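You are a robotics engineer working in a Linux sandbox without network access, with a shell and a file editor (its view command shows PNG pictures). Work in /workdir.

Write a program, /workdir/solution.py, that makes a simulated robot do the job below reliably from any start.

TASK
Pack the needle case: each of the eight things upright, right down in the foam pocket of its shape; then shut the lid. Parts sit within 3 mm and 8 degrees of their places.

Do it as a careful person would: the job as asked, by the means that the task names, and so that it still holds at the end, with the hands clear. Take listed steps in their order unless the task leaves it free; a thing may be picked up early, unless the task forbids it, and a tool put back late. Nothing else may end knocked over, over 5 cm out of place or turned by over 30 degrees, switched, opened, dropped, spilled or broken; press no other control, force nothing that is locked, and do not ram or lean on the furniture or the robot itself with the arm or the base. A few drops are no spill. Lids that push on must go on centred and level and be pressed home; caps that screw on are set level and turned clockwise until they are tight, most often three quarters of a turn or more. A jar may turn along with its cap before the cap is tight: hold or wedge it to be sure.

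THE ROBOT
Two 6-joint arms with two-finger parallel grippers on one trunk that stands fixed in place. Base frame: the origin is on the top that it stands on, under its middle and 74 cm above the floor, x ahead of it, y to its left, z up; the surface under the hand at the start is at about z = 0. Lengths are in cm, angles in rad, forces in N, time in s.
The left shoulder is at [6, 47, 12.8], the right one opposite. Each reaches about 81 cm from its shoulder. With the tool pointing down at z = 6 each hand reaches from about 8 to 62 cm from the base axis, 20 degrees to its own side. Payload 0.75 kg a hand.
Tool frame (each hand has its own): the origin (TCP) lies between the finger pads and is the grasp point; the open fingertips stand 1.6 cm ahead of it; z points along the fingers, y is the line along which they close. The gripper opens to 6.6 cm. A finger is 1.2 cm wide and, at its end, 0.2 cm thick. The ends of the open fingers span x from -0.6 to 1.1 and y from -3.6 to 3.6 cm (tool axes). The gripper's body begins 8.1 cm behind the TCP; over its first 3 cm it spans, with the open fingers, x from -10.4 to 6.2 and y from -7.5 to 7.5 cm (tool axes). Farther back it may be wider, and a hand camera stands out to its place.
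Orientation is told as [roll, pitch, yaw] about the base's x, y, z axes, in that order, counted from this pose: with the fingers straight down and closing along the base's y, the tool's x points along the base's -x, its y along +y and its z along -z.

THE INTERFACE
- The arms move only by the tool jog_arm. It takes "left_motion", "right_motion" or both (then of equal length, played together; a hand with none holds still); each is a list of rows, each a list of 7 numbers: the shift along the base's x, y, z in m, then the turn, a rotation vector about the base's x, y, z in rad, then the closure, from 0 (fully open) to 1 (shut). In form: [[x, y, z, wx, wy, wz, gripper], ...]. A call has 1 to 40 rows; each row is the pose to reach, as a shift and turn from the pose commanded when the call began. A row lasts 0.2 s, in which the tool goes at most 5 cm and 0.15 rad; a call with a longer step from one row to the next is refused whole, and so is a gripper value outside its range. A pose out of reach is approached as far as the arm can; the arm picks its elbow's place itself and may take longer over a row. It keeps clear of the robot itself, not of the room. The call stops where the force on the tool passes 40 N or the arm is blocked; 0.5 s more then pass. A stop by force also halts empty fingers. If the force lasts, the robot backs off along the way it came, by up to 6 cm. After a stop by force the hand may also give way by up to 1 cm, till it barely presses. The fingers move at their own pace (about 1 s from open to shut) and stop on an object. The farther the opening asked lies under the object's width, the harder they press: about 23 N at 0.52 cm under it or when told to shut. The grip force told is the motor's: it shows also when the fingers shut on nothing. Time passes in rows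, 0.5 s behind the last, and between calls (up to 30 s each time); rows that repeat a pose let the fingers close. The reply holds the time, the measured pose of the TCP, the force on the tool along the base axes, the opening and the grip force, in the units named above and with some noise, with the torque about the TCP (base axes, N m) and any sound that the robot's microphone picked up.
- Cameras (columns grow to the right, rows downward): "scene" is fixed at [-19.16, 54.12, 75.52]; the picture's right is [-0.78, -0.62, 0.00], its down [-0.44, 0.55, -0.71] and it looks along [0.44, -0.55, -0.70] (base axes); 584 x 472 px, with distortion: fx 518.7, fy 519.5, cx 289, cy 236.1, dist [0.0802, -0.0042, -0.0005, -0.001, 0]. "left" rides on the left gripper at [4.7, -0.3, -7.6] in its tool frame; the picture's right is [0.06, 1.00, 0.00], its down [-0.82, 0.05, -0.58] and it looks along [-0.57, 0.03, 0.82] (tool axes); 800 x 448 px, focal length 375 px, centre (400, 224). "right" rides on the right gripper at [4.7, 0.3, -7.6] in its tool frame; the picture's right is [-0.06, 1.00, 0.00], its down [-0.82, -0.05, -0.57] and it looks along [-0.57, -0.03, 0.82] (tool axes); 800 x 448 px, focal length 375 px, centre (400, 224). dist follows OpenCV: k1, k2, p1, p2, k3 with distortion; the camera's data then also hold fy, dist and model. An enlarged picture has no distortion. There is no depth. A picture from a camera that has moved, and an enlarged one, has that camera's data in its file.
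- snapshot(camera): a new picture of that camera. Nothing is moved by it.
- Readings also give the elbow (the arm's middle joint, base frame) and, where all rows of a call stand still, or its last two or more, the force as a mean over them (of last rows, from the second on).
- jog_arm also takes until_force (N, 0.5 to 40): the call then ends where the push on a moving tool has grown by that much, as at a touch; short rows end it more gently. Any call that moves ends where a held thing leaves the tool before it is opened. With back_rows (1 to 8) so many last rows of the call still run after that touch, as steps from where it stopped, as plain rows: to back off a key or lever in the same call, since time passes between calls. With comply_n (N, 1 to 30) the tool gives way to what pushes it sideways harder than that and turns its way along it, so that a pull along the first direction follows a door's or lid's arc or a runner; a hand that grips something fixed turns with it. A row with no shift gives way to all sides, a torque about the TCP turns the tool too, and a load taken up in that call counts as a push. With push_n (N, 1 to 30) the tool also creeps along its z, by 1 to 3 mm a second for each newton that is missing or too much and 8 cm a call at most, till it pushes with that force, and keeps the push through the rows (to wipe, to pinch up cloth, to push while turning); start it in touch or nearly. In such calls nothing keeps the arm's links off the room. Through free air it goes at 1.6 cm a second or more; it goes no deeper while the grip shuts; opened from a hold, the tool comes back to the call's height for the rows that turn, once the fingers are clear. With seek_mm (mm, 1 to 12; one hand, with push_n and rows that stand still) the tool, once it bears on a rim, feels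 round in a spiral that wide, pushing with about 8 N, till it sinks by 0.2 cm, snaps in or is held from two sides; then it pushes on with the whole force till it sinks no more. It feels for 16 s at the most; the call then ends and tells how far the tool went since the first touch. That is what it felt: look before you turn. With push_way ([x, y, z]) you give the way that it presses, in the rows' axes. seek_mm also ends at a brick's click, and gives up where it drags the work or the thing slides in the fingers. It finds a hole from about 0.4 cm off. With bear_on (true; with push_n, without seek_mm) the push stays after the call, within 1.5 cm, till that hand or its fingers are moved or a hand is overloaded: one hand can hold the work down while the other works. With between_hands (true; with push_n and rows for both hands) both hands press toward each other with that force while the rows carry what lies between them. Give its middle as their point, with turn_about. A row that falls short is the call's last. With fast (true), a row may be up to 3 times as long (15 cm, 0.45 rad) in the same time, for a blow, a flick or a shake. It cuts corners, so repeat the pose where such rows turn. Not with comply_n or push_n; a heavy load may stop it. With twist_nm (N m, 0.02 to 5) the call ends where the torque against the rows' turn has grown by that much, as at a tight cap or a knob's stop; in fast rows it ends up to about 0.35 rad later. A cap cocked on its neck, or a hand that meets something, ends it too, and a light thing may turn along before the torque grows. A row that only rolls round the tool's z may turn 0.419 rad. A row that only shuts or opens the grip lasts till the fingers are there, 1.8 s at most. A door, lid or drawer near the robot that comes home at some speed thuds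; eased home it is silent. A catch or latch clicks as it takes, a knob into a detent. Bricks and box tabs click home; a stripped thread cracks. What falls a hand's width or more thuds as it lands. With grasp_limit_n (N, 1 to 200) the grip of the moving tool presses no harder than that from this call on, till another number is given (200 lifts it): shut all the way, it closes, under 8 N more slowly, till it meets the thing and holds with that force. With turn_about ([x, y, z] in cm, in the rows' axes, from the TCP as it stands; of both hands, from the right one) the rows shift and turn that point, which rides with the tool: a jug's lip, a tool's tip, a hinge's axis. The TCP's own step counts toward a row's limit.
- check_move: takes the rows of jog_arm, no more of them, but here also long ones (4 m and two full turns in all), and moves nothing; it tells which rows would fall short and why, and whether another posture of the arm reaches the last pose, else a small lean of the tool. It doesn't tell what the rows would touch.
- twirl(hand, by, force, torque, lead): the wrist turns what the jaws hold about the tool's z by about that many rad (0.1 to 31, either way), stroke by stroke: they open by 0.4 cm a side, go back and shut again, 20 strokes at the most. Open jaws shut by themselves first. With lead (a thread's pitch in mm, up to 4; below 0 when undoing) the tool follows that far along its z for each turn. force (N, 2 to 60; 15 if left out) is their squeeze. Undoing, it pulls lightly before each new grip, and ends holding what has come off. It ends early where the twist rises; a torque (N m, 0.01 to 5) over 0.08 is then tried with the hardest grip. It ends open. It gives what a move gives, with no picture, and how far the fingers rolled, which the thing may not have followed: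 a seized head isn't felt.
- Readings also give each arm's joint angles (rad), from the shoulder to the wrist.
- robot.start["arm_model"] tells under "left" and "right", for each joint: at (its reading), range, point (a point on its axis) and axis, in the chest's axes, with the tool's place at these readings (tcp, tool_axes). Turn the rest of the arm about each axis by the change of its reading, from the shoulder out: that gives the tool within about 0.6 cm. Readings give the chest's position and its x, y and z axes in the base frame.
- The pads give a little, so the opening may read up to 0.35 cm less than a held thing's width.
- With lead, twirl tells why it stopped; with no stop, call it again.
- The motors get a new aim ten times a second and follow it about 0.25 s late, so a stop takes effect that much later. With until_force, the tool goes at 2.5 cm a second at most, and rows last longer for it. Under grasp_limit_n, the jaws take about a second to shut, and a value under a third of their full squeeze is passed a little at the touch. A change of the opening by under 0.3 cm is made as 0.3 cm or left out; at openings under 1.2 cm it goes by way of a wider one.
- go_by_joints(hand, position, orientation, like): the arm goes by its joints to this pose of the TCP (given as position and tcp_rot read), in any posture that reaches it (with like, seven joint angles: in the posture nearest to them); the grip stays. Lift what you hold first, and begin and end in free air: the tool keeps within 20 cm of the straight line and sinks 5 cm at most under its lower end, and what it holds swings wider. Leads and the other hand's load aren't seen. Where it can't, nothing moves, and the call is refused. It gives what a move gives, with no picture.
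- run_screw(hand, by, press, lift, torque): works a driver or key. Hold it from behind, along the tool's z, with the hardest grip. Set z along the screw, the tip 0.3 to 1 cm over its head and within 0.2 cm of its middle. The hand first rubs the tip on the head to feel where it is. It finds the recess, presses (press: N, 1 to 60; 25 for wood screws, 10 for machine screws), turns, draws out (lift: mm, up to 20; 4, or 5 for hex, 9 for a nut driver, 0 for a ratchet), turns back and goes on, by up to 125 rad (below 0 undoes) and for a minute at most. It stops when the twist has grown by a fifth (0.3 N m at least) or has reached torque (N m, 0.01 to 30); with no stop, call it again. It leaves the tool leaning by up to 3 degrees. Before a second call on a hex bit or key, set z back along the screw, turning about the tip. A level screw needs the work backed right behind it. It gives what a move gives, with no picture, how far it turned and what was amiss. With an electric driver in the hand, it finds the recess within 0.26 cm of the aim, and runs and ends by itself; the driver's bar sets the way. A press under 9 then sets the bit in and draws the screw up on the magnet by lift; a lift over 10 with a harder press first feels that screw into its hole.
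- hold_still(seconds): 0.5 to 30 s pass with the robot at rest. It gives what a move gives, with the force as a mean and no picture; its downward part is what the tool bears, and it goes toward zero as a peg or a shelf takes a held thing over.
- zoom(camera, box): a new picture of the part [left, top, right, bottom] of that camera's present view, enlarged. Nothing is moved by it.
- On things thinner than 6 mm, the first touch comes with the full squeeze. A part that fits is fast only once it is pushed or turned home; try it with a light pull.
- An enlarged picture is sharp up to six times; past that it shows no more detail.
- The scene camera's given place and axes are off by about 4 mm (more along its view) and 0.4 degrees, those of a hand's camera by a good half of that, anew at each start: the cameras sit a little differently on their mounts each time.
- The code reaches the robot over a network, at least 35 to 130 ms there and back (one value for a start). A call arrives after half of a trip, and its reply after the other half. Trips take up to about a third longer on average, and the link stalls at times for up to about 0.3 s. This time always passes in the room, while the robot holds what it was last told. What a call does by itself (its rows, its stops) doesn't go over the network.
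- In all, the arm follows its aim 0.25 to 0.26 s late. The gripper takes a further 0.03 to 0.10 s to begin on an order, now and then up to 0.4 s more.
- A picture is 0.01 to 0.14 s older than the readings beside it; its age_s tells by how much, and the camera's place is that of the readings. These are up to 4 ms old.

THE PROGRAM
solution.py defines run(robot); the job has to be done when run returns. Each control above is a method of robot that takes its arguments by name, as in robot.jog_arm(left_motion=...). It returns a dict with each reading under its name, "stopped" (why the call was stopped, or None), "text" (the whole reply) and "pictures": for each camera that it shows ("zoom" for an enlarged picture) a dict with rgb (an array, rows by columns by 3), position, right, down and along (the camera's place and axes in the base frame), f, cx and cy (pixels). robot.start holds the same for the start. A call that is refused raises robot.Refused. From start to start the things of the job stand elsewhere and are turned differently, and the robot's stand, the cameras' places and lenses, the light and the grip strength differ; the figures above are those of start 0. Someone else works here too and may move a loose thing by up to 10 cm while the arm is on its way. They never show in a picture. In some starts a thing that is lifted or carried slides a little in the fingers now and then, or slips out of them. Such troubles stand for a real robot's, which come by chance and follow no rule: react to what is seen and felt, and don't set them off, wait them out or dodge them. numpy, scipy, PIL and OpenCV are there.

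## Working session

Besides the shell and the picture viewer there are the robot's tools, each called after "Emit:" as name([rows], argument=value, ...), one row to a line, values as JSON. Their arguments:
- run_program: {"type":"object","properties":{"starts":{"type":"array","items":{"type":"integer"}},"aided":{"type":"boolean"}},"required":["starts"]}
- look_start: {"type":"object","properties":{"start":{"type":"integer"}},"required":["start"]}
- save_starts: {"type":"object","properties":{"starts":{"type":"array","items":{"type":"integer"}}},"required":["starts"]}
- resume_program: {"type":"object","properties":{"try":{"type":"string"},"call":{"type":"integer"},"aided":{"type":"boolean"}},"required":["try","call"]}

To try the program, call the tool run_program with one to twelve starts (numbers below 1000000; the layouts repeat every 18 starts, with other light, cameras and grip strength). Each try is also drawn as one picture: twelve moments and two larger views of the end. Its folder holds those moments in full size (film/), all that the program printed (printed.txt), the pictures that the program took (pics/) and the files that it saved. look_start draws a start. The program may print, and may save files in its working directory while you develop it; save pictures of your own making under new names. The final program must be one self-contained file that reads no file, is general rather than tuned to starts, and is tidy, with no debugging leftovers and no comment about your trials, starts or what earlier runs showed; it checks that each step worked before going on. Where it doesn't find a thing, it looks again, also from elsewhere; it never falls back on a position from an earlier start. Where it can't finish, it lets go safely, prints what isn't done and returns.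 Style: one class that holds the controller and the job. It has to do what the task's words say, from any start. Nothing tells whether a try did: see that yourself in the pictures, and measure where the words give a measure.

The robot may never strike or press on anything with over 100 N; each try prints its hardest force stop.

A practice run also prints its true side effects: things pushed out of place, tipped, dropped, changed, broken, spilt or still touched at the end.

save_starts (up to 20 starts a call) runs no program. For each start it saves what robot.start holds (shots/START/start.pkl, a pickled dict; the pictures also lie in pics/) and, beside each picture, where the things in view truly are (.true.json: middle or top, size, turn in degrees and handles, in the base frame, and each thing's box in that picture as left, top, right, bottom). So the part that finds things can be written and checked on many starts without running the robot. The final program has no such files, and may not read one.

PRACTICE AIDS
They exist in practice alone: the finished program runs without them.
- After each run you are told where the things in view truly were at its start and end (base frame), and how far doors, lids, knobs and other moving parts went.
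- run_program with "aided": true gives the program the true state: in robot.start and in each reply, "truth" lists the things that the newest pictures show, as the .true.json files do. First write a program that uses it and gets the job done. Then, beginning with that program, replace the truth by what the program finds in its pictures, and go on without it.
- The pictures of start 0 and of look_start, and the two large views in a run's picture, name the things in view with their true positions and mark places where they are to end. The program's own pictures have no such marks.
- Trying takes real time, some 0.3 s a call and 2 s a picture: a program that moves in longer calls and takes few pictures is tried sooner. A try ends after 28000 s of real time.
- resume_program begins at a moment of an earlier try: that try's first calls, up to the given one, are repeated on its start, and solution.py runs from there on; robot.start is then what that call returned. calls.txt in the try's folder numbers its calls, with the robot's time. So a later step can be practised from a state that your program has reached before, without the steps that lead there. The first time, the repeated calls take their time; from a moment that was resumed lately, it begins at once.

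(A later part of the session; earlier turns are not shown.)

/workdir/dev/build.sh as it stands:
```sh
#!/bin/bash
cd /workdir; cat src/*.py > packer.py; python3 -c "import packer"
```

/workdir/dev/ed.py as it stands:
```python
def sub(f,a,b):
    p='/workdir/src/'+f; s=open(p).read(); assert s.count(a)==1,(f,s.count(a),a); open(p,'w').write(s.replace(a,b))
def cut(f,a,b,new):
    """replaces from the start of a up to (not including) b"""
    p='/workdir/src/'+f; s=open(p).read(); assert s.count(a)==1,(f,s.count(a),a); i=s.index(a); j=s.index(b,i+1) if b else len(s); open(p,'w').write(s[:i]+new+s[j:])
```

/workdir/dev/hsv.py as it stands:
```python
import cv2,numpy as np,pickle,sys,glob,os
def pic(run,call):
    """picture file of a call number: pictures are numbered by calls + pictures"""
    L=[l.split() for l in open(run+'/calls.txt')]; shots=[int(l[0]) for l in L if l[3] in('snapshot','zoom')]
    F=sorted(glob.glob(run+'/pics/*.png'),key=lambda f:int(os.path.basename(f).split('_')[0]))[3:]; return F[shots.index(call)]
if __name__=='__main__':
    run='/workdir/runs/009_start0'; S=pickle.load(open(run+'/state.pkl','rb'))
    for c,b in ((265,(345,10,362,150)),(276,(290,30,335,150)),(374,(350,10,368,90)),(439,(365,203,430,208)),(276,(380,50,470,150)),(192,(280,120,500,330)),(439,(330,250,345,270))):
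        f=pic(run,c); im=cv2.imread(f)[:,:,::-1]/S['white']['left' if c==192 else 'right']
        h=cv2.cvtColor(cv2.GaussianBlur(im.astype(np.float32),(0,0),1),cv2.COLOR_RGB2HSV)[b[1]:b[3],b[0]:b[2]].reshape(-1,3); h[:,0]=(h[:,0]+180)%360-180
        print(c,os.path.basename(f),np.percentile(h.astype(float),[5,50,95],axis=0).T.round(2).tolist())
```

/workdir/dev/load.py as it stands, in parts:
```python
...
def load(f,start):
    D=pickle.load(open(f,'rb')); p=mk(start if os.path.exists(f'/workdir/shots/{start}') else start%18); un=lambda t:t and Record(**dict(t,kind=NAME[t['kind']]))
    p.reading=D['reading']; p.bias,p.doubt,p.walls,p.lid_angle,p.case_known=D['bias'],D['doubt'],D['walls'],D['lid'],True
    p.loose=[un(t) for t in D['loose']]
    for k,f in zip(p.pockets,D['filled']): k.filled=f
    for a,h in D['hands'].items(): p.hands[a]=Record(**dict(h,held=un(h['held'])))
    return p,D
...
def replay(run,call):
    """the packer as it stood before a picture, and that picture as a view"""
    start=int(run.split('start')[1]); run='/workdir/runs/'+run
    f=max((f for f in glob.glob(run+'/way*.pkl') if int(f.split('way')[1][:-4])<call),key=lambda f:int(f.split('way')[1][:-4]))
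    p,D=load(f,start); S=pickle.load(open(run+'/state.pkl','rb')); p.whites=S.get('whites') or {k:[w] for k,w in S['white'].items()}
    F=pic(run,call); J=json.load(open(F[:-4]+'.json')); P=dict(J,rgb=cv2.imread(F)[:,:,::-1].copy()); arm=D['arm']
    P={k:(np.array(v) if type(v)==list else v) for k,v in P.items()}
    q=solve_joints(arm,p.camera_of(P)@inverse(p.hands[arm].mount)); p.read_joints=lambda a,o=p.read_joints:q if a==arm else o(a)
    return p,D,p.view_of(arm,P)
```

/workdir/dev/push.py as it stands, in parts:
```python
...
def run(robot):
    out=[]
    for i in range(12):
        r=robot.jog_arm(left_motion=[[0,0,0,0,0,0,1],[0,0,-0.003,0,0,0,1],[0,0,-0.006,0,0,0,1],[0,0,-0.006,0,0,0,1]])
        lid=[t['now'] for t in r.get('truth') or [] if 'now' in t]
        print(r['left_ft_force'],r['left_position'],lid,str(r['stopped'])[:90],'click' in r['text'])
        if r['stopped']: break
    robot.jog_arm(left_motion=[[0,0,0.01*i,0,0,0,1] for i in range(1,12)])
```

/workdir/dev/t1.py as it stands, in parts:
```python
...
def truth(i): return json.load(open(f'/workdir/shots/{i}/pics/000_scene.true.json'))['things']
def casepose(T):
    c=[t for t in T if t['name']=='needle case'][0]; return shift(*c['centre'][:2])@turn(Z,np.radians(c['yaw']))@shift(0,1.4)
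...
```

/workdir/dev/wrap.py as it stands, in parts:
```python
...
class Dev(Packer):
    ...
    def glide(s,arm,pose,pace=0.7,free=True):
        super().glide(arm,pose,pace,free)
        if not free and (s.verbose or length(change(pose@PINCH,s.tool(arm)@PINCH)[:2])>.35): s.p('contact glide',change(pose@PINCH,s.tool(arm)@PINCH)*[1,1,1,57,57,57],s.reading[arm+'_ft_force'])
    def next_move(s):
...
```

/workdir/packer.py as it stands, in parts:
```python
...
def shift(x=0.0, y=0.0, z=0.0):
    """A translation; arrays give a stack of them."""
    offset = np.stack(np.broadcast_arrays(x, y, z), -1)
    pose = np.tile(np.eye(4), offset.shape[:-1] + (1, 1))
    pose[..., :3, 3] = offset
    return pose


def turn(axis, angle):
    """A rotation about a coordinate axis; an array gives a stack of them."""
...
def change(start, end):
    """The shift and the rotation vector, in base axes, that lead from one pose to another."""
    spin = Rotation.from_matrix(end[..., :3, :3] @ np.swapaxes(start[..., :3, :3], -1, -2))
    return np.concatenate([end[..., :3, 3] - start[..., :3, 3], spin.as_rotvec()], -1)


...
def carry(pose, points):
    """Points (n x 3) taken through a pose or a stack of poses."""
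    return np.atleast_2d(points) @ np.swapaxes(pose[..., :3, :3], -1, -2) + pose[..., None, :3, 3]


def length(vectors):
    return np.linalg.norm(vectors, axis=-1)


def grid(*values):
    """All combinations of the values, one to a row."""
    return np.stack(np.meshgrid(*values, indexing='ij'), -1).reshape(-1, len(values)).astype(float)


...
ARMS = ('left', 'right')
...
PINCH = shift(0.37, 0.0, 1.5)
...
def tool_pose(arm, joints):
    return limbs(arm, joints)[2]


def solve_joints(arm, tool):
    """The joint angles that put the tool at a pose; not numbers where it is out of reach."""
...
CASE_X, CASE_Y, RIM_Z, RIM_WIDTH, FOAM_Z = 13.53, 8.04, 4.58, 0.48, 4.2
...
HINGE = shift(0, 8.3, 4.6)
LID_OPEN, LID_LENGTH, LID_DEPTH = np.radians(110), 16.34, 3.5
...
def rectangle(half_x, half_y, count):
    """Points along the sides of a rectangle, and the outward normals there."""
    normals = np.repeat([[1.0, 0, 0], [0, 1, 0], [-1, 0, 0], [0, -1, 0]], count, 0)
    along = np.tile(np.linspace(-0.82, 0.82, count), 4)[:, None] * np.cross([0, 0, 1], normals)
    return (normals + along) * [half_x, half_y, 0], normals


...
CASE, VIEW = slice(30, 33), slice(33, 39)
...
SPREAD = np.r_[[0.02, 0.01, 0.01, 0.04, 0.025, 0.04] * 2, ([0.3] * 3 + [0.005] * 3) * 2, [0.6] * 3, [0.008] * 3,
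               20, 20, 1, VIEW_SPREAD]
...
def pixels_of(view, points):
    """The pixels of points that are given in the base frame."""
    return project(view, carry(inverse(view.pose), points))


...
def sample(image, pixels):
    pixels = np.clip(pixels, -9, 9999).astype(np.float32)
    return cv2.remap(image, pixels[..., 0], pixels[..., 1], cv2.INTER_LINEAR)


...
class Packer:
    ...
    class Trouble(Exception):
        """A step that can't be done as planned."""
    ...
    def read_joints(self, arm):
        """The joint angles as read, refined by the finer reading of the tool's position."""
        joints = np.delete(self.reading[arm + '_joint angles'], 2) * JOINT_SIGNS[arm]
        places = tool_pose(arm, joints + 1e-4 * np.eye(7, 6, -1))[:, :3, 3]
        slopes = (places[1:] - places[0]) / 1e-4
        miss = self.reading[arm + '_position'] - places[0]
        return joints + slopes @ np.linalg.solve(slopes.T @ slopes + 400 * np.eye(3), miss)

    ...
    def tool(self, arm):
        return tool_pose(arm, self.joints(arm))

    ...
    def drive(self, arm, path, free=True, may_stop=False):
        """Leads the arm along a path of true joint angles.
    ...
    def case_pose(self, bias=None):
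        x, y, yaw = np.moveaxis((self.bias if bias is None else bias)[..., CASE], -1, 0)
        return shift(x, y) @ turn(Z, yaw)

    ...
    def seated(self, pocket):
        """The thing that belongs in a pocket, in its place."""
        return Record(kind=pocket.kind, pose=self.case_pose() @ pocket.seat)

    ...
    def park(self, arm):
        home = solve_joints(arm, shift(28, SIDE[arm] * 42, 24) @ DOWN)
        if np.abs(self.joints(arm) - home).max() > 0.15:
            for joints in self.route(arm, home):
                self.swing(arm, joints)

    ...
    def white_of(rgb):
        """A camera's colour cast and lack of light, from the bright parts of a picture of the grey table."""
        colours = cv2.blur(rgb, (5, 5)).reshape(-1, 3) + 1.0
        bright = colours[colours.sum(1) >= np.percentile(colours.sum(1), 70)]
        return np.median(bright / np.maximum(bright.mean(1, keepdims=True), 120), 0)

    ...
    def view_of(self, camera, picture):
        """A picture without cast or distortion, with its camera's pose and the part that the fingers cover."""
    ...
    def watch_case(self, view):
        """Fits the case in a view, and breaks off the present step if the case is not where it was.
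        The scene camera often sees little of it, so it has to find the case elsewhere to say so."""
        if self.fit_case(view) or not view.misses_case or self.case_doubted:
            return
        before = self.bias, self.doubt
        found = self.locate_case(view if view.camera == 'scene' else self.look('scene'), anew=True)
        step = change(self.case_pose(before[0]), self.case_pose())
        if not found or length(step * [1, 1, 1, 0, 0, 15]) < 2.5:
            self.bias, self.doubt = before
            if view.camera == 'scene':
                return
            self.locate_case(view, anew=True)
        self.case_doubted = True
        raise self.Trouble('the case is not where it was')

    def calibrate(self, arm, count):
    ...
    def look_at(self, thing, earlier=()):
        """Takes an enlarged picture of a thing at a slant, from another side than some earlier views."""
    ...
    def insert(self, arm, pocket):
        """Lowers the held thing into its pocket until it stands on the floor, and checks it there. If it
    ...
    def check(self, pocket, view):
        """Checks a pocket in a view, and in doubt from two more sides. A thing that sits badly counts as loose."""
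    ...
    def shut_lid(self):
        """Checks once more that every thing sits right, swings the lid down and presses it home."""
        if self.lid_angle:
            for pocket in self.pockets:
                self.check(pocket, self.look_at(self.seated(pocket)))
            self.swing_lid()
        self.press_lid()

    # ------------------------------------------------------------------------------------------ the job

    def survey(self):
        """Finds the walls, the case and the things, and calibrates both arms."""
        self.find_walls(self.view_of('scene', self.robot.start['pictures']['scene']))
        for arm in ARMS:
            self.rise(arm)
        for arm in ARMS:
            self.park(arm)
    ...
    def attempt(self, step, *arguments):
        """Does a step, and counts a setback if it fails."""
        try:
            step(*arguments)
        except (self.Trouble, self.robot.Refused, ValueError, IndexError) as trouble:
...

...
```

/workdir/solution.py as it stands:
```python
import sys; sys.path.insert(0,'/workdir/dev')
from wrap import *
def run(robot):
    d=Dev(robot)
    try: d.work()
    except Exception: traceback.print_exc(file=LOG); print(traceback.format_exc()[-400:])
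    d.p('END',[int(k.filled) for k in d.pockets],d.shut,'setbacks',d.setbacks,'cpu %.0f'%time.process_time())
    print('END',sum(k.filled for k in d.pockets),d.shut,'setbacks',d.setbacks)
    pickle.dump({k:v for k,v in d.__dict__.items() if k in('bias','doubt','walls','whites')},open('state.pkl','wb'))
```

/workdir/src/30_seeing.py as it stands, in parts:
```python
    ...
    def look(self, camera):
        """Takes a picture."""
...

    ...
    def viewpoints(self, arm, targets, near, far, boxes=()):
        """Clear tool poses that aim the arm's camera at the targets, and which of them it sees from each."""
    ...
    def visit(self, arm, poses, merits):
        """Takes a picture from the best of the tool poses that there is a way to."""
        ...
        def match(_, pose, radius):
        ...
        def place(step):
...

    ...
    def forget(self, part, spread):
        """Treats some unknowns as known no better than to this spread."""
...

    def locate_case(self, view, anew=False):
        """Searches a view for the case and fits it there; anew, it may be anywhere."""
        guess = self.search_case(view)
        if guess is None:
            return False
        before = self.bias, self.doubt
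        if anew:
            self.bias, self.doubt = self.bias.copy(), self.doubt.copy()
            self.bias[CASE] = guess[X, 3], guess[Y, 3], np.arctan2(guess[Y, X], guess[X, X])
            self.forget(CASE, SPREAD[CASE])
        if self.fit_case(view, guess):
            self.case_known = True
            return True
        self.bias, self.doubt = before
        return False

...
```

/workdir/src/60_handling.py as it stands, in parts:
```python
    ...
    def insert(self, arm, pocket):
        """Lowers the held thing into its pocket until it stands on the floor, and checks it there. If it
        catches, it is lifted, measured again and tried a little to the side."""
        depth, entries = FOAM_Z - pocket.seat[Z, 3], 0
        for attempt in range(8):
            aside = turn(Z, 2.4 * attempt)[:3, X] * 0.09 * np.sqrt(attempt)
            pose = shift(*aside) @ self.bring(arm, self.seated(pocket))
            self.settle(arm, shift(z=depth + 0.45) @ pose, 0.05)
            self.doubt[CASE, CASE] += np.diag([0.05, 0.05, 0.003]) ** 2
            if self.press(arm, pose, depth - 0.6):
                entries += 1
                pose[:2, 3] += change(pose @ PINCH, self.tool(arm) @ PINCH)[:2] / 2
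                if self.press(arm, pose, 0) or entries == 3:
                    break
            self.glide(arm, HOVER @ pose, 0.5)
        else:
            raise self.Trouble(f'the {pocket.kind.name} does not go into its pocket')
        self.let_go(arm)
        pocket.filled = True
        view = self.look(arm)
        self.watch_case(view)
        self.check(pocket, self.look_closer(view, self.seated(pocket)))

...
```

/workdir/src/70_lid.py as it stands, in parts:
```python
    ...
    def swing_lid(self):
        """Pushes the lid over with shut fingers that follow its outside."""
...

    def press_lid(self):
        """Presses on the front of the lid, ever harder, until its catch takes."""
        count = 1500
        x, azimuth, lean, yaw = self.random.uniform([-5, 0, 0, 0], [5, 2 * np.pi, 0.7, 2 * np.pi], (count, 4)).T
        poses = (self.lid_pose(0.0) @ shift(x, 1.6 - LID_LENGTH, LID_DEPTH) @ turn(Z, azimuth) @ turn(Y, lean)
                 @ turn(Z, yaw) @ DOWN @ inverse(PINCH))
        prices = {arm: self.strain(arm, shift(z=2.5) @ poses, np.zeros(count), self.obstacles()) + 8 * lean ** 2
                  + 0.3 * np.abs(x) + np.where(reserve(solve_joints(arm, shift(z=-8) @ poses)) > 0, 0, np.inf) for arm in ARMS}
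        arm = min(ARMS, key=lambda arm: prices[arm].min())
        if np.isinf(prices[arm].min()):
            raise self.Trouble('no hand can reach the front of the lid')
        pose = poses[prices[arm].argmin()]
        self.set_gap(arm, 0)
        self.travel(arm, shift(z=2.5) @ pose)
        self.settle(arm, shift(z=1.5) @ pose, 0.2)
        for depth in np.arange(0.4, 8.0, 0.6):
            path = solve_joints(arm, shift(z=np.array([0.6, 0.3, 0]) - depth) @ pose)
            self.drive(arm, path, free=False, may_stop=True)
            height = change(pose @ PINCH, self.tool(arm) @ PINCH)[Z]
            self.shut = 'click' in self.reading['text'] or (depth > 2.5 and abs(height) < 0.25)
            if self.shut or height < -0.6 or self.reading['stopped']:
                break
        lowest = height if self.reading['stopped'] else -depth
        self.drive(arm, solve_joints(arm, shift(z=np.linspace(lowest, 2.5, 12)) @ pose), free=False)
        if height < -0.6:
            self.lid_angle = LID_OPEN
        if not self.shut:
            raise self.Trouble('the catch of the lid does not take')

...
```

```bash
cd /workdir && grep -nE "MOVE|Setback|TRUECASE|STOPPED|EXAMINE" runs/034_start1002/log.txt | cut -c1-170; grep -B6 -A6 Setback runs/034_start1002/log.txt | cut -c1-200; for d in runs/01[3-8]_start* runs/022* runs/029*; do grep -nE "MOVE|is not where|does not stay|did not close|met something" $d/log.txt | awk -v d=$(basename $d) '/MOVE/{n++} !/MOVE/{print d, "move#" n, $0}' | head -2; done | cut -c1-120
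```

```text
5:[47] === MOVE drive left 3.3 direct w 1.6 lean 0
13:[87] === MOVE box right 2.9 direct w 3.2 lean 5
19:[117] === MOVE bottle left 1.5 direct w 1.6 lean 10
25:[146] === MOVE box left 5.9 direct w 3.2 lean 30
32:[182] === MOVE centre right 3.9 direct w 3.8 lean 10
35:Setback: the record centre is not where it was.
37:[203] EXAMINE centre(40.2,-32.5 0.93/1.0 err0.4) 1.038-0.00 1.016-0.00 1.010-0.00 1.010-0.21 1.007-0.21
38:[203] === MOVE centre right 4.2 direct w 3.8 lean 20
45:[230] === MOVE brush right 3.2 direct w 2.2 lean 5
51:[254] === MOVE centre left 4.1 direct w 3.8 lean 10
57:[284] === MOVE weight right 2.0 direct w 2.4 lean 0
[177] press 1.0 True 2 [ 0.01 -0.1   1.1 ]
[178] press 0.0 True 1 [ 0.09 -0.05  0.03]
[182] CHECK box True 0.87 [ 0.05 -0.06  0.05  0.1  -0.23] true [ 0.06 -0.01  0.  ] 0
[182] === MOVE centre right 3.9 direct w 3.8 lean 10
[188] obs right
[188] at take < advance
Setback: the record centre is not where it was.
[193] obs right weight(20.6,-29.3 0.93/1.0 err0.3) centre(40.2,-32.5 0.90/1.0? err0.4) centre(44.2,4.8 0.90/0.9 err0.9) brush(15.2,-15.9 0.88/1.0 err0.5)
[203] EXAMINE centre(40.2,-32.5 0.93/1.0 err0.4) 1.038-0.00 1.016-0.00 1.010-0.00 1.010-0.21 1.007-0.21
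[203] === MOVE centre right 4.2 direct w 3.8 lean 20
[206] obs right centre(40.2,-32.5 0.92/1.0 err0.4) centre(44.3,4.9 0.91/1.0 err1.0)
[206] settle 0 [ 0.15 -0.16  0.19]
[217] held centre  0.74/133/0.86 0.74/134/0.87 d [0.06 0.01 0.08 0.08] err [-0.03  0.02 -0.04] tilt 0.6 vs 0
015_start10 move#10 64:Setback: the music drive is not where it was.
015_start10 move#11 70:Setback: the music drive is not where it was.
015_start11 move#7 60:Setback: the stylus box is not where it was.
015_start7 move#6 43:Setback: the fingers met something at the stylus box.
015_start9 move#5 45:Setback: the stylus box is not where it was.
015_start9 move#6 59:Setback: the fingers met something at the record centre.
017_start14 move#4 30:Setback: the stylus box is not where it was.
017_start15 move#8 62:Setback: the record brush is not where it was.
022_start1009 move#5 37:Setback: the record brush is not where it was.
022_start1048 move#3 25:Setback: the record brush is not where it was.
022_start1048 move#3 31:Setback: the record brush is not where it was.
022_start1051 move#1 10:Setback: the fingers did not close on the record weight.
022_start1051 move#2 15:Setback: the fingers did not close on the record weight.
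029_start1101 move#2 15:Setback: the case is not where it was.
029_start1101 move#5 40:Setback: the case is not where it was.
029_start1102 move#2 21:Setback: the case is not where it was.
029_start1102 move#5 42:Setback: the case is not where it was.
029_start1171 move#6 51:Setback: the record brush is not where it was.grep: runs/014_start40/log.txt: No such file or directory
```

```bash
cd /workdir && ls runs/030_start1001/film runs/030_start1001/pics | head -50; cat dev/t1.py | head -30; cat src/10_pictures.py
```

```text
runs/030_start1001/film:
00_0s.png
01_14s.png
02_15s.png
03_34s.png
04_49s.png
05_63s.png
06_69s.png
07_87s.png
08_97s.png
09_112s.png
10_120s.png
11_128s.png

runs/030_start1001/pics:
000_left.json
000_left.png
000_right.json
000_right.png
000_scene.json
000_scene.png
008_scene.json
008_scene.png
011_left.json
011_left.png
013_left.json
013_left.png
017_left.json
017_left.png
020_left.json
020_left.png
026_right.json
026_right.png
029_right.json
029_right.png
032_right.json
032_right.png
036_right.json
036_right.png
039_scene.json
039_scene.png
import sys; sys.path.insert(0,'/workdir')
from packer import *
import pickle,json,time
np.set_printoptions(precision=2,suppress=True,linewidth=200)
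def truth(i): return json.load(open(f'/workdir/shots/{i}/pics/000_scene.true.json'))['things']
def casepose(T):
    c=[t for t in T if t['name']=='needle case'][0]; return shift(*c['centre'][:2])@turn(Z,np.radians(c['yaw']))@shift(0,1.4)
def mk(i): return Packer(Record(start=pickle.load(open(f'/workdir/shots/{i}/start.pkl','rb'))))
if __name__=='__main__':
  for i in range(18):
    p=mk(i); T=truth(i); t0=time.time()
    v=p.view_of('scene',p.robot.start['pictures']['scene']); p.find_walls(v)
    ok=p.locate_case(v,anew=True); C=casepose(T)
    s='%d walls %.1f %.1f case %s %s %s'%(i,-p.walls[0].into[0,3]-500,-p.walls[1].into[1,3]+500,ok,'',change(C,p.case_pose())[[0,1,5]] if ok else '')
    if not ok: p.case_known=True; p.bias[CASE]=C[0,3],C[1,3],np.arctan2(C[1,0],C[0,0])
    t1=time.time(); p.observe(v)
    for th in p.loose:
        m=middle(th); c=[t for t in T if t['name']==th.kind.name]; e=min([length(m[:2]-t['centre'][:2]) for t in c]+[99])
        s+=' %s:%.1f/%.2f%s'%(th.kind.name.split()[-1][:3],e,th.score,'' if th.pose[2,2]>.9 else '!LYING')
    print(s,'%.1f %.1f'%(t1-t0,time.time()-t1))


# ---------------------------------------------------------------------------------------------- pictures

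def project(view, points):
    """The pixels of points that are given in the camera's frame."""
    return view.centre + view.focal * points[..., :2] / np.maximum(points[..., Z:], 0.05)


def pixels_of(view, points):
    """The pixels of points that are given in the base frame."""
    return project(view, carry(inverse(view.pose), points))


def rays(view, pixels):
    """The directions of pixels in the base frame, scaled to a depth of one."""
    return np.c_[(np.atleast_2d(pixels) - view.centre) / view.focal, np.ones(np.size(pixels) // 2)] @ view.pose[:3, :3].T


def sample(image, pixels):
    pixels = np.clip(pixels, -9, 9999).astype(np.float32)
    return cv2.remap(image, pixels[..., 0], pixels[..., 1], cv2.INTER_LINEAR)


def paint(image, pixels, value):
    """Fills the convex hull of the pixels."""
    hull = cv2.convexHull(np.round(np.clip(pixels, -9999, 9999) * 16).astype(np.int32))
    cv2.fillConvexPoly(image, hull, value, shift=4)


def has_colour(image, low, high, least):
    """Where the hue lies between two bounds and the saturation is high enough."""
    hue, saturation, value = np.moveaxis(cv2.cvtColor(image, cv2.COLOR_RGB2HSV), -1, 0)
    return ((hue - low) % 360 < high - low) & (saturation > least) & (saturation * value > 9)


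def colour_mask(view, colour):
    """One where the view has this colour, else zero. Where the colour's main channel is overexposed,
    that channel may be brighter than it shows."""
    if colour not in view.masks:
        low, high, least = COLOURS[colour]
        main = round((low + high) / 240) % 3
        match = has_colour(view.smooth, low, high, least)
        glaring = view.glare[..., main]
        for gain in (1.2, 1.45) if glaring.any() else ():
            restored = view.smooth[None, glaring]
            restored[..., main] *= gain
            match[glaring] |= has_colour(restored, low, high, least)[0]
        view.masks[colour] = match.astype(np.float32)
    return view.masks[colour]


def profiles(image, pixels, normals, radius):
    """The image along lines across edge points, in steps of half a pixel, and the offsets of the steps."""
    offsets = np.arange(-radius - 1.5, radius + 1.6, 0.5)
    lines = pixels[:, None] + offsets[:, None] * normals[:, None]
    aside = normals[:, None, ::-1] * [1.5, -1.5]
    return (sample(image, lines - aside) + sample(image, lines) + sample(image, lines + aside)) / 3, offsets


def peaks(strength, preference, offsets):
    """Where each row of strengths has its most preferred peak, and how strong that is."""
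    before, here, after = strength[:, :-2], strength[:, 1:-1], strength[:, 2:]
    score = np.where((here >= before) & (here >= after), (strength * preference)[:, 1:-1], 0)
    best = np.arange(len(score)), score.argmax(1)
    fine = 0.25 * (before[best] - after[best]) / np.minimum(before[best] - 2 * here[best] + after[best], -1e-6)
    return offsets[1:-1][best[1]] + np.clip(fine, -0.25, 0.25), score[best]


def converge(views, place, doubt, stages, noise=1.2):
    """Fits a model to edges in some views.

    `place` turns steps of the unknowns, whose covariance is `doubt`, into poses of the model in the base
    frame as the views see it. Each stage is a radius in pixels and a function that, given a view, a pose
    and that radius, returns model points, the pixels where they were found, the normals of the edges
    there, and how many points it looked for. `noise` is the error of a point in pixels.
    Gives the step, its covariance, how many points fit and how many were looked for.
    """
    size = len(doubt)
    step, left = np.zeros(size), doubt
    for radius, match in stages:
        matches = [match(view, place(step), radius) for view in views]
        for _ in range(3):
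            poses = place(step + 1e-5 * np.eye(size + 1, size, -1))
            errors = np.hstack([((pixels_of(view, carry(poses, points)) - pixels) * normals).sum(-1)
                                for view, (points, pixels, normals, _) in zip(views, matches)])
            slopes = (errors[1:] - errors[0]) / 1e-5
            pulls = slopes / (1 + (errors[0] / max(0.7, radius / 4)) ** 2) / max(noise, radius / 3) ** 2
            left = doubt @ inverse(np.eye(size) + pulls @ slopes.T @ doubt)
            step = left @ pulls @ (slopes.T @ step - errors[0])
    return step, (left + left.T) / 2, np.sum(np.abs(errors[0]) < 0.45 * radius), sum(match[3] for match in matches)


def pins(points, pixels):
    """A match that ties model points to pixels."""
    return np.repeat(points, 2, 0), np.repeat(pixels, 2, 0), np.tile(np.eye(2), (len(points), 1)), 0


def case_edges(eye, pockets):
    """The edges of the case's rim and of these pockets that show from an eye, in the case's frame.

    Gives points, normals that point to the brighter or yellower side, and whether yellow marks the edge.
    """
    outer, outward = rectangle(CASE_X, CASE_Y, 25)
    parts = [(outer + [0, 0, RIM_Z], -outward, outward[:, Y] < 0.5, False),
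             (outer - RIM_WIDTH * outward + [0, 0, RIM_Z], outward, np.ones(len(outer), bool), False)]
    for pocket in pockets:
        floor, normals = pocket_edge(pocket.kind)
        depth, local = FOAM_Z - pocket.seat[Z, 3], carry(inverse(pocket.seat), eye)
        lip = floor + [0, 0, depth - CHAMFER]
        bevel_shows = ((local - lip) * ([0, 0, 1] - normals)).sum(1) > 0
        lip[~bevel_shows] += CHAMFER * (normals[~bevel_shows] + [0, 0, 1])
        behind = pocket_margin(pocket.kind, lip - (local - lip) * lip[:, Z:] / (local - lip)[:, Z:])
        above = pocket_margin(pocket.kind, floor + (local - floor) * depth / local[:, Z:])
        lip, floor, normals = carry(pocket.seat, lip), carry(pocket.seat, floor), normals @ pocket.seat[:3, :3].T
        parts += [(lip, -normals, behind > 0.15, True), (lip, normals, behind < -0.15, False),
                  (floor + [0, 0, 0.04], -normals, above > 0.2, True)]
    return (np.vstack([points[shows] for points, _, shows, _ in parts]),
            np.vstack([normals[shows] for _, normals, shows, _ in parts]),
            np.concatenate([np.full(shows.sum(), yellow) for _, _, shows, yellow in parts]))
```

```bash
cd /workdir/dev && cat > t9.py <<'E'
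from load import *
def lidview(run):
    start=int(run.split('start')[1])
    f=max(glob.glob(run+'/way*.pkl'),key=lambda f:int(f.split('way')[1][:-4])); p,D=load(f,start)
    J=json.load(open(run+'/pics/000_scene.json')); im=cv2.imread(sorted(glob.glob(run+'/film/*.png'))[-1])[:,:,::-1].copy()
    P={k:(np.array(v) if type(v)==list else v) for k,v in dict(J,rgb=im).items()}
    p.whites['scene']=[p.white_of(im)]
    for a in ARMS: q=solve_joints(a,shift(28,SIDE[a]*42,24)@DOWN); p.reading[a+'_position']=tool_pose(a,q)[:3,3]; p.reading[a+'_joint angles']=np.insert(q*JOINT_SIGNS[a],2,0)
    return p,p.view_of('scene',P)
if __name__=='__main__':
    T=[]
    for run in sorted(glob.glob('/workdir/runs/030_start*')):
        p,v=lidview(run); xs=np.arange(-20,20,.1); ys=np.arange(14,-14,-.1)
        pts=grid(ys,xs,[8.1])[:,[1,0,2]]
        r=sample(v.image,pixels_of(v,carry(p.case_pose(),pts)).reshape(len(ys),len(xs),2))
        r=np.clip(r[:,:,::-1],0,255).astype(np.uint8).copy()
        cv2.rectangle(r,(200-135,140-80),(200+135,140+80),(0,255,255),1); cv2.putText(r,run[-5:],(5,15),0,.5,(0,0,255)); T.append(r)
    cv2.imwrite('/workdir/v/a.jpg',np.vstack([np.hstack(T[i:i+3]) for i in range(0,12,3)]))
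E
python3 t9.py
```

```text
(no output)
```

View /workdir/v/a.jpg

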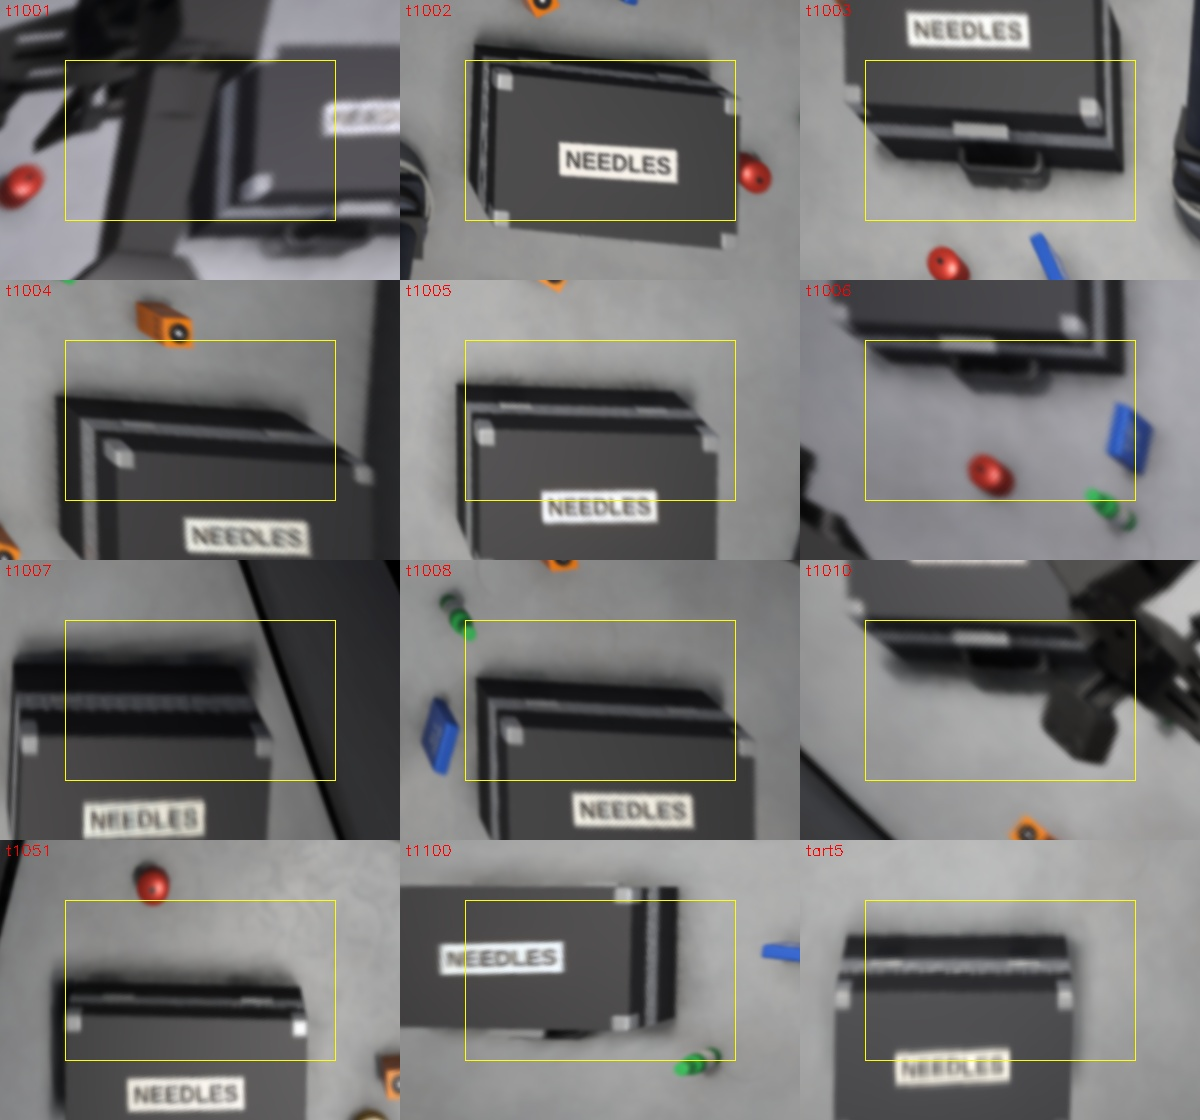

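```bash
cd /workdir/dev && python3 -c "
import cv2
print(cv2.imread('/workdir/runs/030_start1002/film/11_185s.png').shape, cv2.imread('/workdir/runs/030_start1002/pics/000_scene.png').shape)"; cat /workdir/runs/030_start1002/pics/000_scene.json
```

```text
(400, 640, 3) (472, 584, 3)
{"position": [-14.11, 45.58, 77.87], "right": [-0.726, -0.6877, 0.0], "down": [-0.5286, 0.558, -0.6396], "along": [0.4399, -0.4644, -0.7687], "f": 610.7, "cx": 289.0, "cy": 236.1, "fy": 611.5, "dist": [0.0802, -0.0042, -0.0005, -0.001, 0], "model": "radial", "age_s": 0.093}
```

```bash
cd /workdir/dev && sed -i 's|\[:,:,::-1\].copy()$|[:,:,::-1].copy(); im=cv2.resize(im[:,72:567],(584,472),interpolation=cv2.INTER_CUBIC)|;' t9.py && grep -n resize t9.py | cut -c1-50 && python3 t9.py
```

```text
5:    J=json.load(open(run+'/pics/000_scene.json')
```

View /workdir/v/a.jpg

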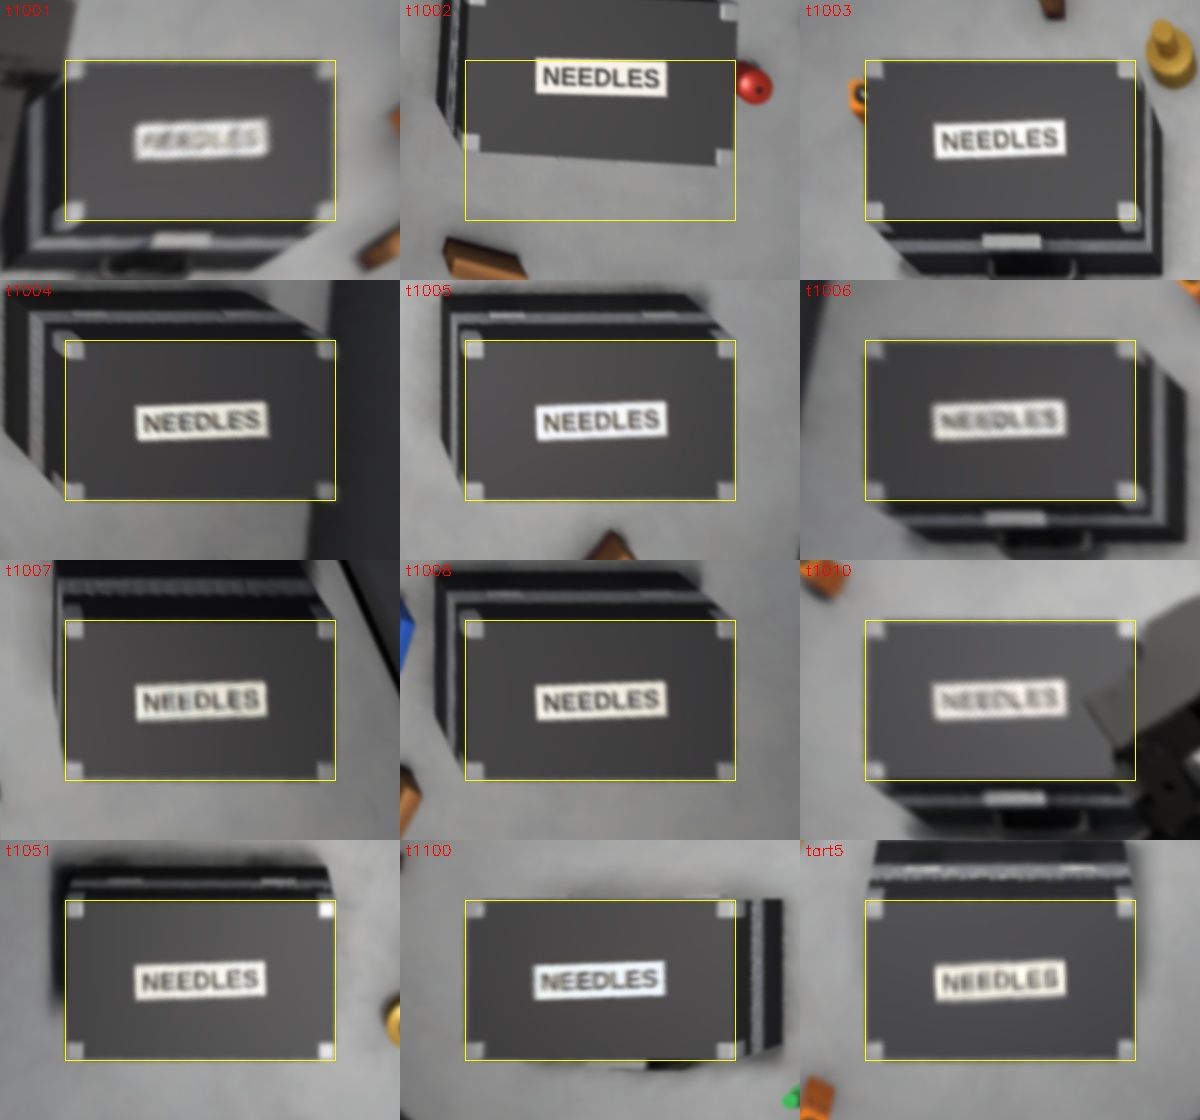

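```bash
cd /workdir && python3 - <<'E'
import sys; sys.path.insert(0,'dev')
from ed import *
cut('70_lid.py','    def press_lid(self):','        count = 1500','''    def match_lid(self, view):
        """How well a view shows the lid lying flat, with its white label and bright corners, somewhere near
        the case's last place. Gives the best score up to one, and the case's pose for it."""
        cell, brightness = 0.3, np.log(view.image.mean(2) + 10)
        x, y = np.meshgrid(cell * np.arange(-44, 45), cell * np.arange(-26, 27), indexing='ij')
        pattern = (np.abs(x) < 6.5) * (np.abs(y) < 1.8) + 0.7 * (np.abs(x) > CASE_X - 1.7) * (np.abs(y) > CASE_Y - 1.7)
        points = grid(cell * np.arange(-94, 95), cell * np.arange(-76, 77), [HINGE[Z, 3] + LID_DEPTH + 0.2])
        matches = []
        for frame in self.case_pose() @ turn(Z, np.arange(-0.6, 0.61, 0.03)):
            flat = sample(brightness, pixels_of(view, carry(frame, points)).reshape(189, -1, 2))
            scores = cv2.matchTemplate(flat, pattern.astype(np.float32), cv2.TM_CCOEFF_NORMED)
            _, score, _, (column, row) = cv2.minMaxLoc(scores)
            matches.append((score, frame @ shift(cell * (row - 50), cell * (column - 50))))
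        return max(matches, key=lambda match: match[0])

    def locate_lid(self):
        """Whether one of the cameras sees that the lid is down. If so, the case is taken to be there."""
        for camera in ('scene',) + ARMS:
            for arm in ARMS:
                self.park(arm)
            if camera == 'scene':
                view = self.look(camera)
            else:
                poses, seen = self.viewpoints(camera, carry(self.case_pose(), grid(*[range(-18, 19, 4)] * 2, [9])), 30, 45)
                view = self.visit(camera, poses, seen.mean(1))
            score, pose = self.match_lid(view)
            if score > 0.7:
                if length(change(self.case_pose(), pose) * [1, 1, 1, 0, 0, 10]) > 1:
                    self.put_case(pose)
                return True
        return False

    def press_lid(self):
        """Presses on the front of the lid, ever harder, until its catch clicks. Without a click it counts as
        shut only if it lies flat under the hardest push."""
''')
cut('70_lid.py','        for depth in np.arange(0.4, 8.0, 0.6):','    # ------------------------------------------------------------------------------------------ the job','''        for depth in np.arange(0.3, 8.0, 0.5):
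            path = solve_joints(arm, shift(z=np.array([0.5, 0.25, 0]) - depth) @ pose)
            self.drive(arm, path, free=False, may_stop=True)
            height, stopped = change(pose @ PINCH, self.tool(arm) @ PINCH)[Z], bool(self.reading['stopped'])
            self.shut = 'click' in self.reading['text'] or (stopped and abs(height) < 0.4)
            if self.shut or stopped or height < -0.6:
                break
        heights = np.linspace(height if stopped else -depth, 2.5, 12)
        self.drive(arm, solve_joints(arm, shift(z=heights) @ pose), free=False)
        if not self.shut:
            raise self.Trouble('the catch of the lid does not take')

    def shut_lid(self):
        """Checks once more that every thing sits right, swings the lid down and presses it home."""
        if self.lid_angle:
            for pocket in self.pockets:
                self.check(pocket, self.look_at(self.seated(pocket)))
            self.swing_lid()
        if not self.locate_lid():
            self.lid_angle = LID_OPEN
            raise self.Trouble('the lid did not come down')
        self.press_lid()

''')
sub('30_seeing.py','''            self.bias, self.doubt = self.bias.copy(), self.doubt.copy()
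            self.bias[CASE] = guess[X, 3], guess[Y, 3], np.arctan2(guess[Y, X], guess[X, X])
            self.forget(CASE, SPREAD[CASE])
''','''            self.put_case(guess)
''')
sub('30_seeing.py','''    def locate_case(self, view, anew=False):''','''    def put_case(self, pose):
        """Takes the case to be roughly at a pose."""
        self.bias, self.doubt = self.bias.copy(), self.doubt.copy()
        self.bias[CASE] = pose[X, 3], pose[Y, 3], np.arctan2(pose[Y, X], pose[X, X])
        self.forget(CASE, SPREAD[CASE])

    def locate_case(self, view, anew=False):''')
E
bash dev/build.sh; cd dev; cat > t10.py <<'E'
from t9 import *
for run in sorted(glob.glob('/workdir/runs/030_start*'))+sorted(glob.glob('/workdir/runs/029_start*')):
    p,v=lidview(run); t=time.time(); s,P=p.match_lid(v); print(run[-10:],'%.2f'%s,change(p.case_pose(),P)[[0,1,5]]*[1,1,57],'%.2fs'%(time.time()-t))
S=[]
for i in range(1000,1120):
    p=mk(i); C=casepose(truth(i)); p.put_case(C); v=p.view_of('scene',p.robot.start['pictures']['scene']); S.append(p.match_lid(v)[0])
print(np.sort(S)[-10:])
E
python3 t10.py
```

```text
_start1001 0.91 [-0.26  0.33  0.  ] 0.06s
_start1002 0.91 [-0.26  6.3  -1.71] 0.07s
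_start1003 0.91 [0. 0. 0.] 0.06s
_start1004 0.90 [0. 0. 0.] 0.07s
_start1005 0.90 [-0.08  0.29  0.  ] 0.07s
_start1006 0.92 [0. 0. 0.] 0.06s
_start1007 0.89 [0.12 0.27 0.  ] 0.07s
_start1008 0.91 [0. 0. 0.] 0.07s
_start1010 0.81 [0. 0. 0.] 0.06s
_start1051 0.87 [0. 0. 0.] 0.06s
_start1100 0.91 [0. 0. 0.] 0.06s
030_start5 0.93 [-0.27  0.14  1.71] 0.07s
_start1009 0.38 [-15.15  -3.95  -6.84] 0.07s
_start1048 0.92 [0. 0. 0.] 0.06s
_start1100 0.91 [0. 0. 0.] 0.06s
_start1101 0.92 [0. 0. 0.] 0.06s
_start1102 0.56 [0.45 0.5  0.  ] 0.07s
_start1171 0.92 [0. 0. 0.] 0.06sTraceback (most recent call last):
  File "<stdin>", line 39, in <module>
  File "/workdir/dev/ed.py", line 5, in cut
    p='/workdir/src/'+f; s=open(p).read(); assert s.count(a)==1,(f,s.count(a),a); i=s.index(a); j=s.index(b,i+1) if b else len(s); open(p,'w').write(s[:i]+new+s[j:])
                                                                                                  ~~~~~~~^^^^^^^
ValueError: substring not found
Traceback (most recent call last):
  File "/workdir/dev/t10.py", line 6, in <module>
    p=mk(i); C=casepose(truth(i)); p.put_case(C); v=p.view_of('scene',p.robot.start['pictures']['scene']); S.append(p.match_lid(v)[0])
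                                   ^^^^^^^^^^
AttributeError: 'Packer' object has no attribute 'put_case'. Did you mean: 'fit_case'?
```

```bash
cd /workdir && tail -3 src/70_lid.py; head -3 src/90_run.py; python3 - <<'E'
import sys; sys.path.insert(0,'dev')
from ed import *
cut('70_lid.py','        for depth in np.arange(0.4, 8.0, 0.6):',None,'''        for depth in np.arange(0.3, 8.0, 0.5):
            path = solve_joints(arm, shift(z=np.array([0.5, 0.25, 0]) - depth) @ pose)
            self.drive(arm, path, free=False, may_stop=True)
            height, stopped = change(pose @ PINCH, self.tool(arm) @ PINCH)[Z], bool(self.reading['stopped'])
            self.shut = 'click' in self.reading['text'] or (stopped and abs(height) < 0.4)
            if self.shut or stopped or height < -0.6:
                break
        heights = np.linspace(height if stopped else -depth, 2.5, 12)
        self.drive(arm, solve_joints(arm, shift(z=heights) @ pose), free=False)
        if not self.shut:
            raise self.Trouble('the catch of the lid does not take')

    def shut_lid(self):
        """Checks once more that every thing sits right, swings the lid down and presses it home."""
        if self.lid_angle:
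            for pocket in self.pockets:
                self.check(pocket, self.look_at(self.seated(pocket)))
            self.swing_lid()
        if not self.locate_lid():
            self.lid_angle = LID_OPEN
            raise self.Trouble('the lid did not come down')
        self.press_lid()
''')
sub('30_seeing.py','''            self.bias, self.doubt = self.bias.copy(), self.doubt.copy()
            self.bias[CASE] = guess[X, 3], guess[Y, 3], np.arctan2(guess[Y, X], guess[X, X])
            self.forget(CASE, SPREAD[CASE])
''','''            self.put_case(guess)
''')
sub('30_seeing.py','''    def locate_case(self, view, anew=False):''','''    def put_case(self, pose):
        """Takes the case to be roughly at a pose."""
        self.bias, self.doubt = self.bias.copy(), self.doubt.copy()
        self.bias[CASE] = pose[X, 3], pose[Y, 3], np.arctan2(pose[Y, X], pose[X, X])
        self.forget(CASE, SPREAD[CASE])

    def locate_case(self, view, anew=False):''')
E
bash dev/build.sh; cd dev; python3 t10.py | tail -1; cd ..; python3 dev/sheet.py v/a.jpg 2 640 $(ls runs/029_start1009/film/*|tail -1) $(ls runs/029_start1102/film/*|tail -1)
```

```text
                self.check(pocket, self.look_at(self.seated(pocket)))
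            self.swing_lid()
        self.press_lid()

    # ------------------------------------------------------------------------------------------ the job

[0.4  0.4  0.4  0.41 0.42 0.42 0.44 0.46 0.47 0.52]
```

View /workdir/v/a.jpg

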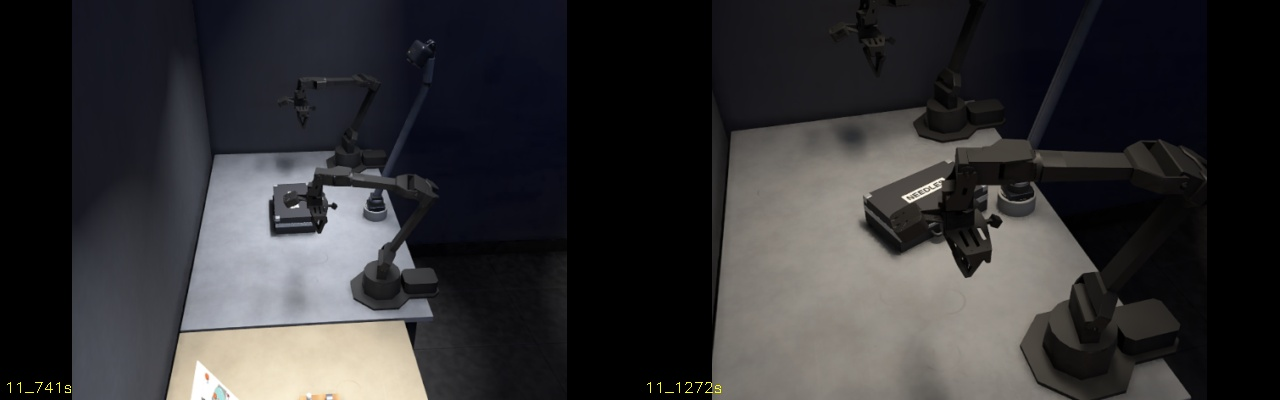

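```bash
cd /workdir && python3 - <<'E'
import sys; sys.path.insert(0,'dev')
from ed import *
sub('60_handling.py','for attempt in range(8):','for attempt in range(6):')
sub('60_handling.py','''        else:
            raise self.Trouble(f'the {pocket.kind.name} does not go into its pocket')''','''        else:
            self.case_doubted = True
            raise self.Trouble(f'the {pocket.kind.name} does not go into its pocket')''')
E
bash dev/build.sh
cat > dev/lid.py <<'E'
import sys; sys.path.insert(0,'/workdir/dev')
from wrap import *
class L(Dev):
    pics=False; rec=None
    def search(s,*a): pass
    def check(s,*a): pass
    def look_at(s,*a): pass
    def calibrate(s,arm,count): super().calibrate(arm,4)
    def match_lid(s,view):
        sc,P=super().match_lid(view); s.rec.append('%s %.2f %s'%(view.camera,sc,change(s.case_pose(),P)[[0,1,5]]*[1,1,57])); return sc,P
    def drive(s,arm,path,free=True,may_stop=False):
        super().drive(arm,path,free,may_stop)
        if may_stop:
            h=(s.tool(arm)@PINCH)[2,3]; f=s.reading[arm+'_ft_force']
            s.rec.append('%.0f/%.2f%s%s'%(f[2],h,'C' if 'click' in s.reading['text'] else '','STOP' if s.reading['stopped'] else ''))
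def run(robot):
    d=L(robot); d.rec=[]
    d.survey()
    for k in d.pockets: k.filled=True
    d.loose=[t for t in d.loose]
    for i in range(3):
        d.attempt(d.shut_lid); d.rec.append('|')
        if d.shut: break
    for arm in ARMS: d.attempt(d.free_hand,arm); d.attempt(d.park,arm)
    print('LID',d.shut,*d.rec)
E
cp dev/lid.py solution.py
```

```text
(no output)
```

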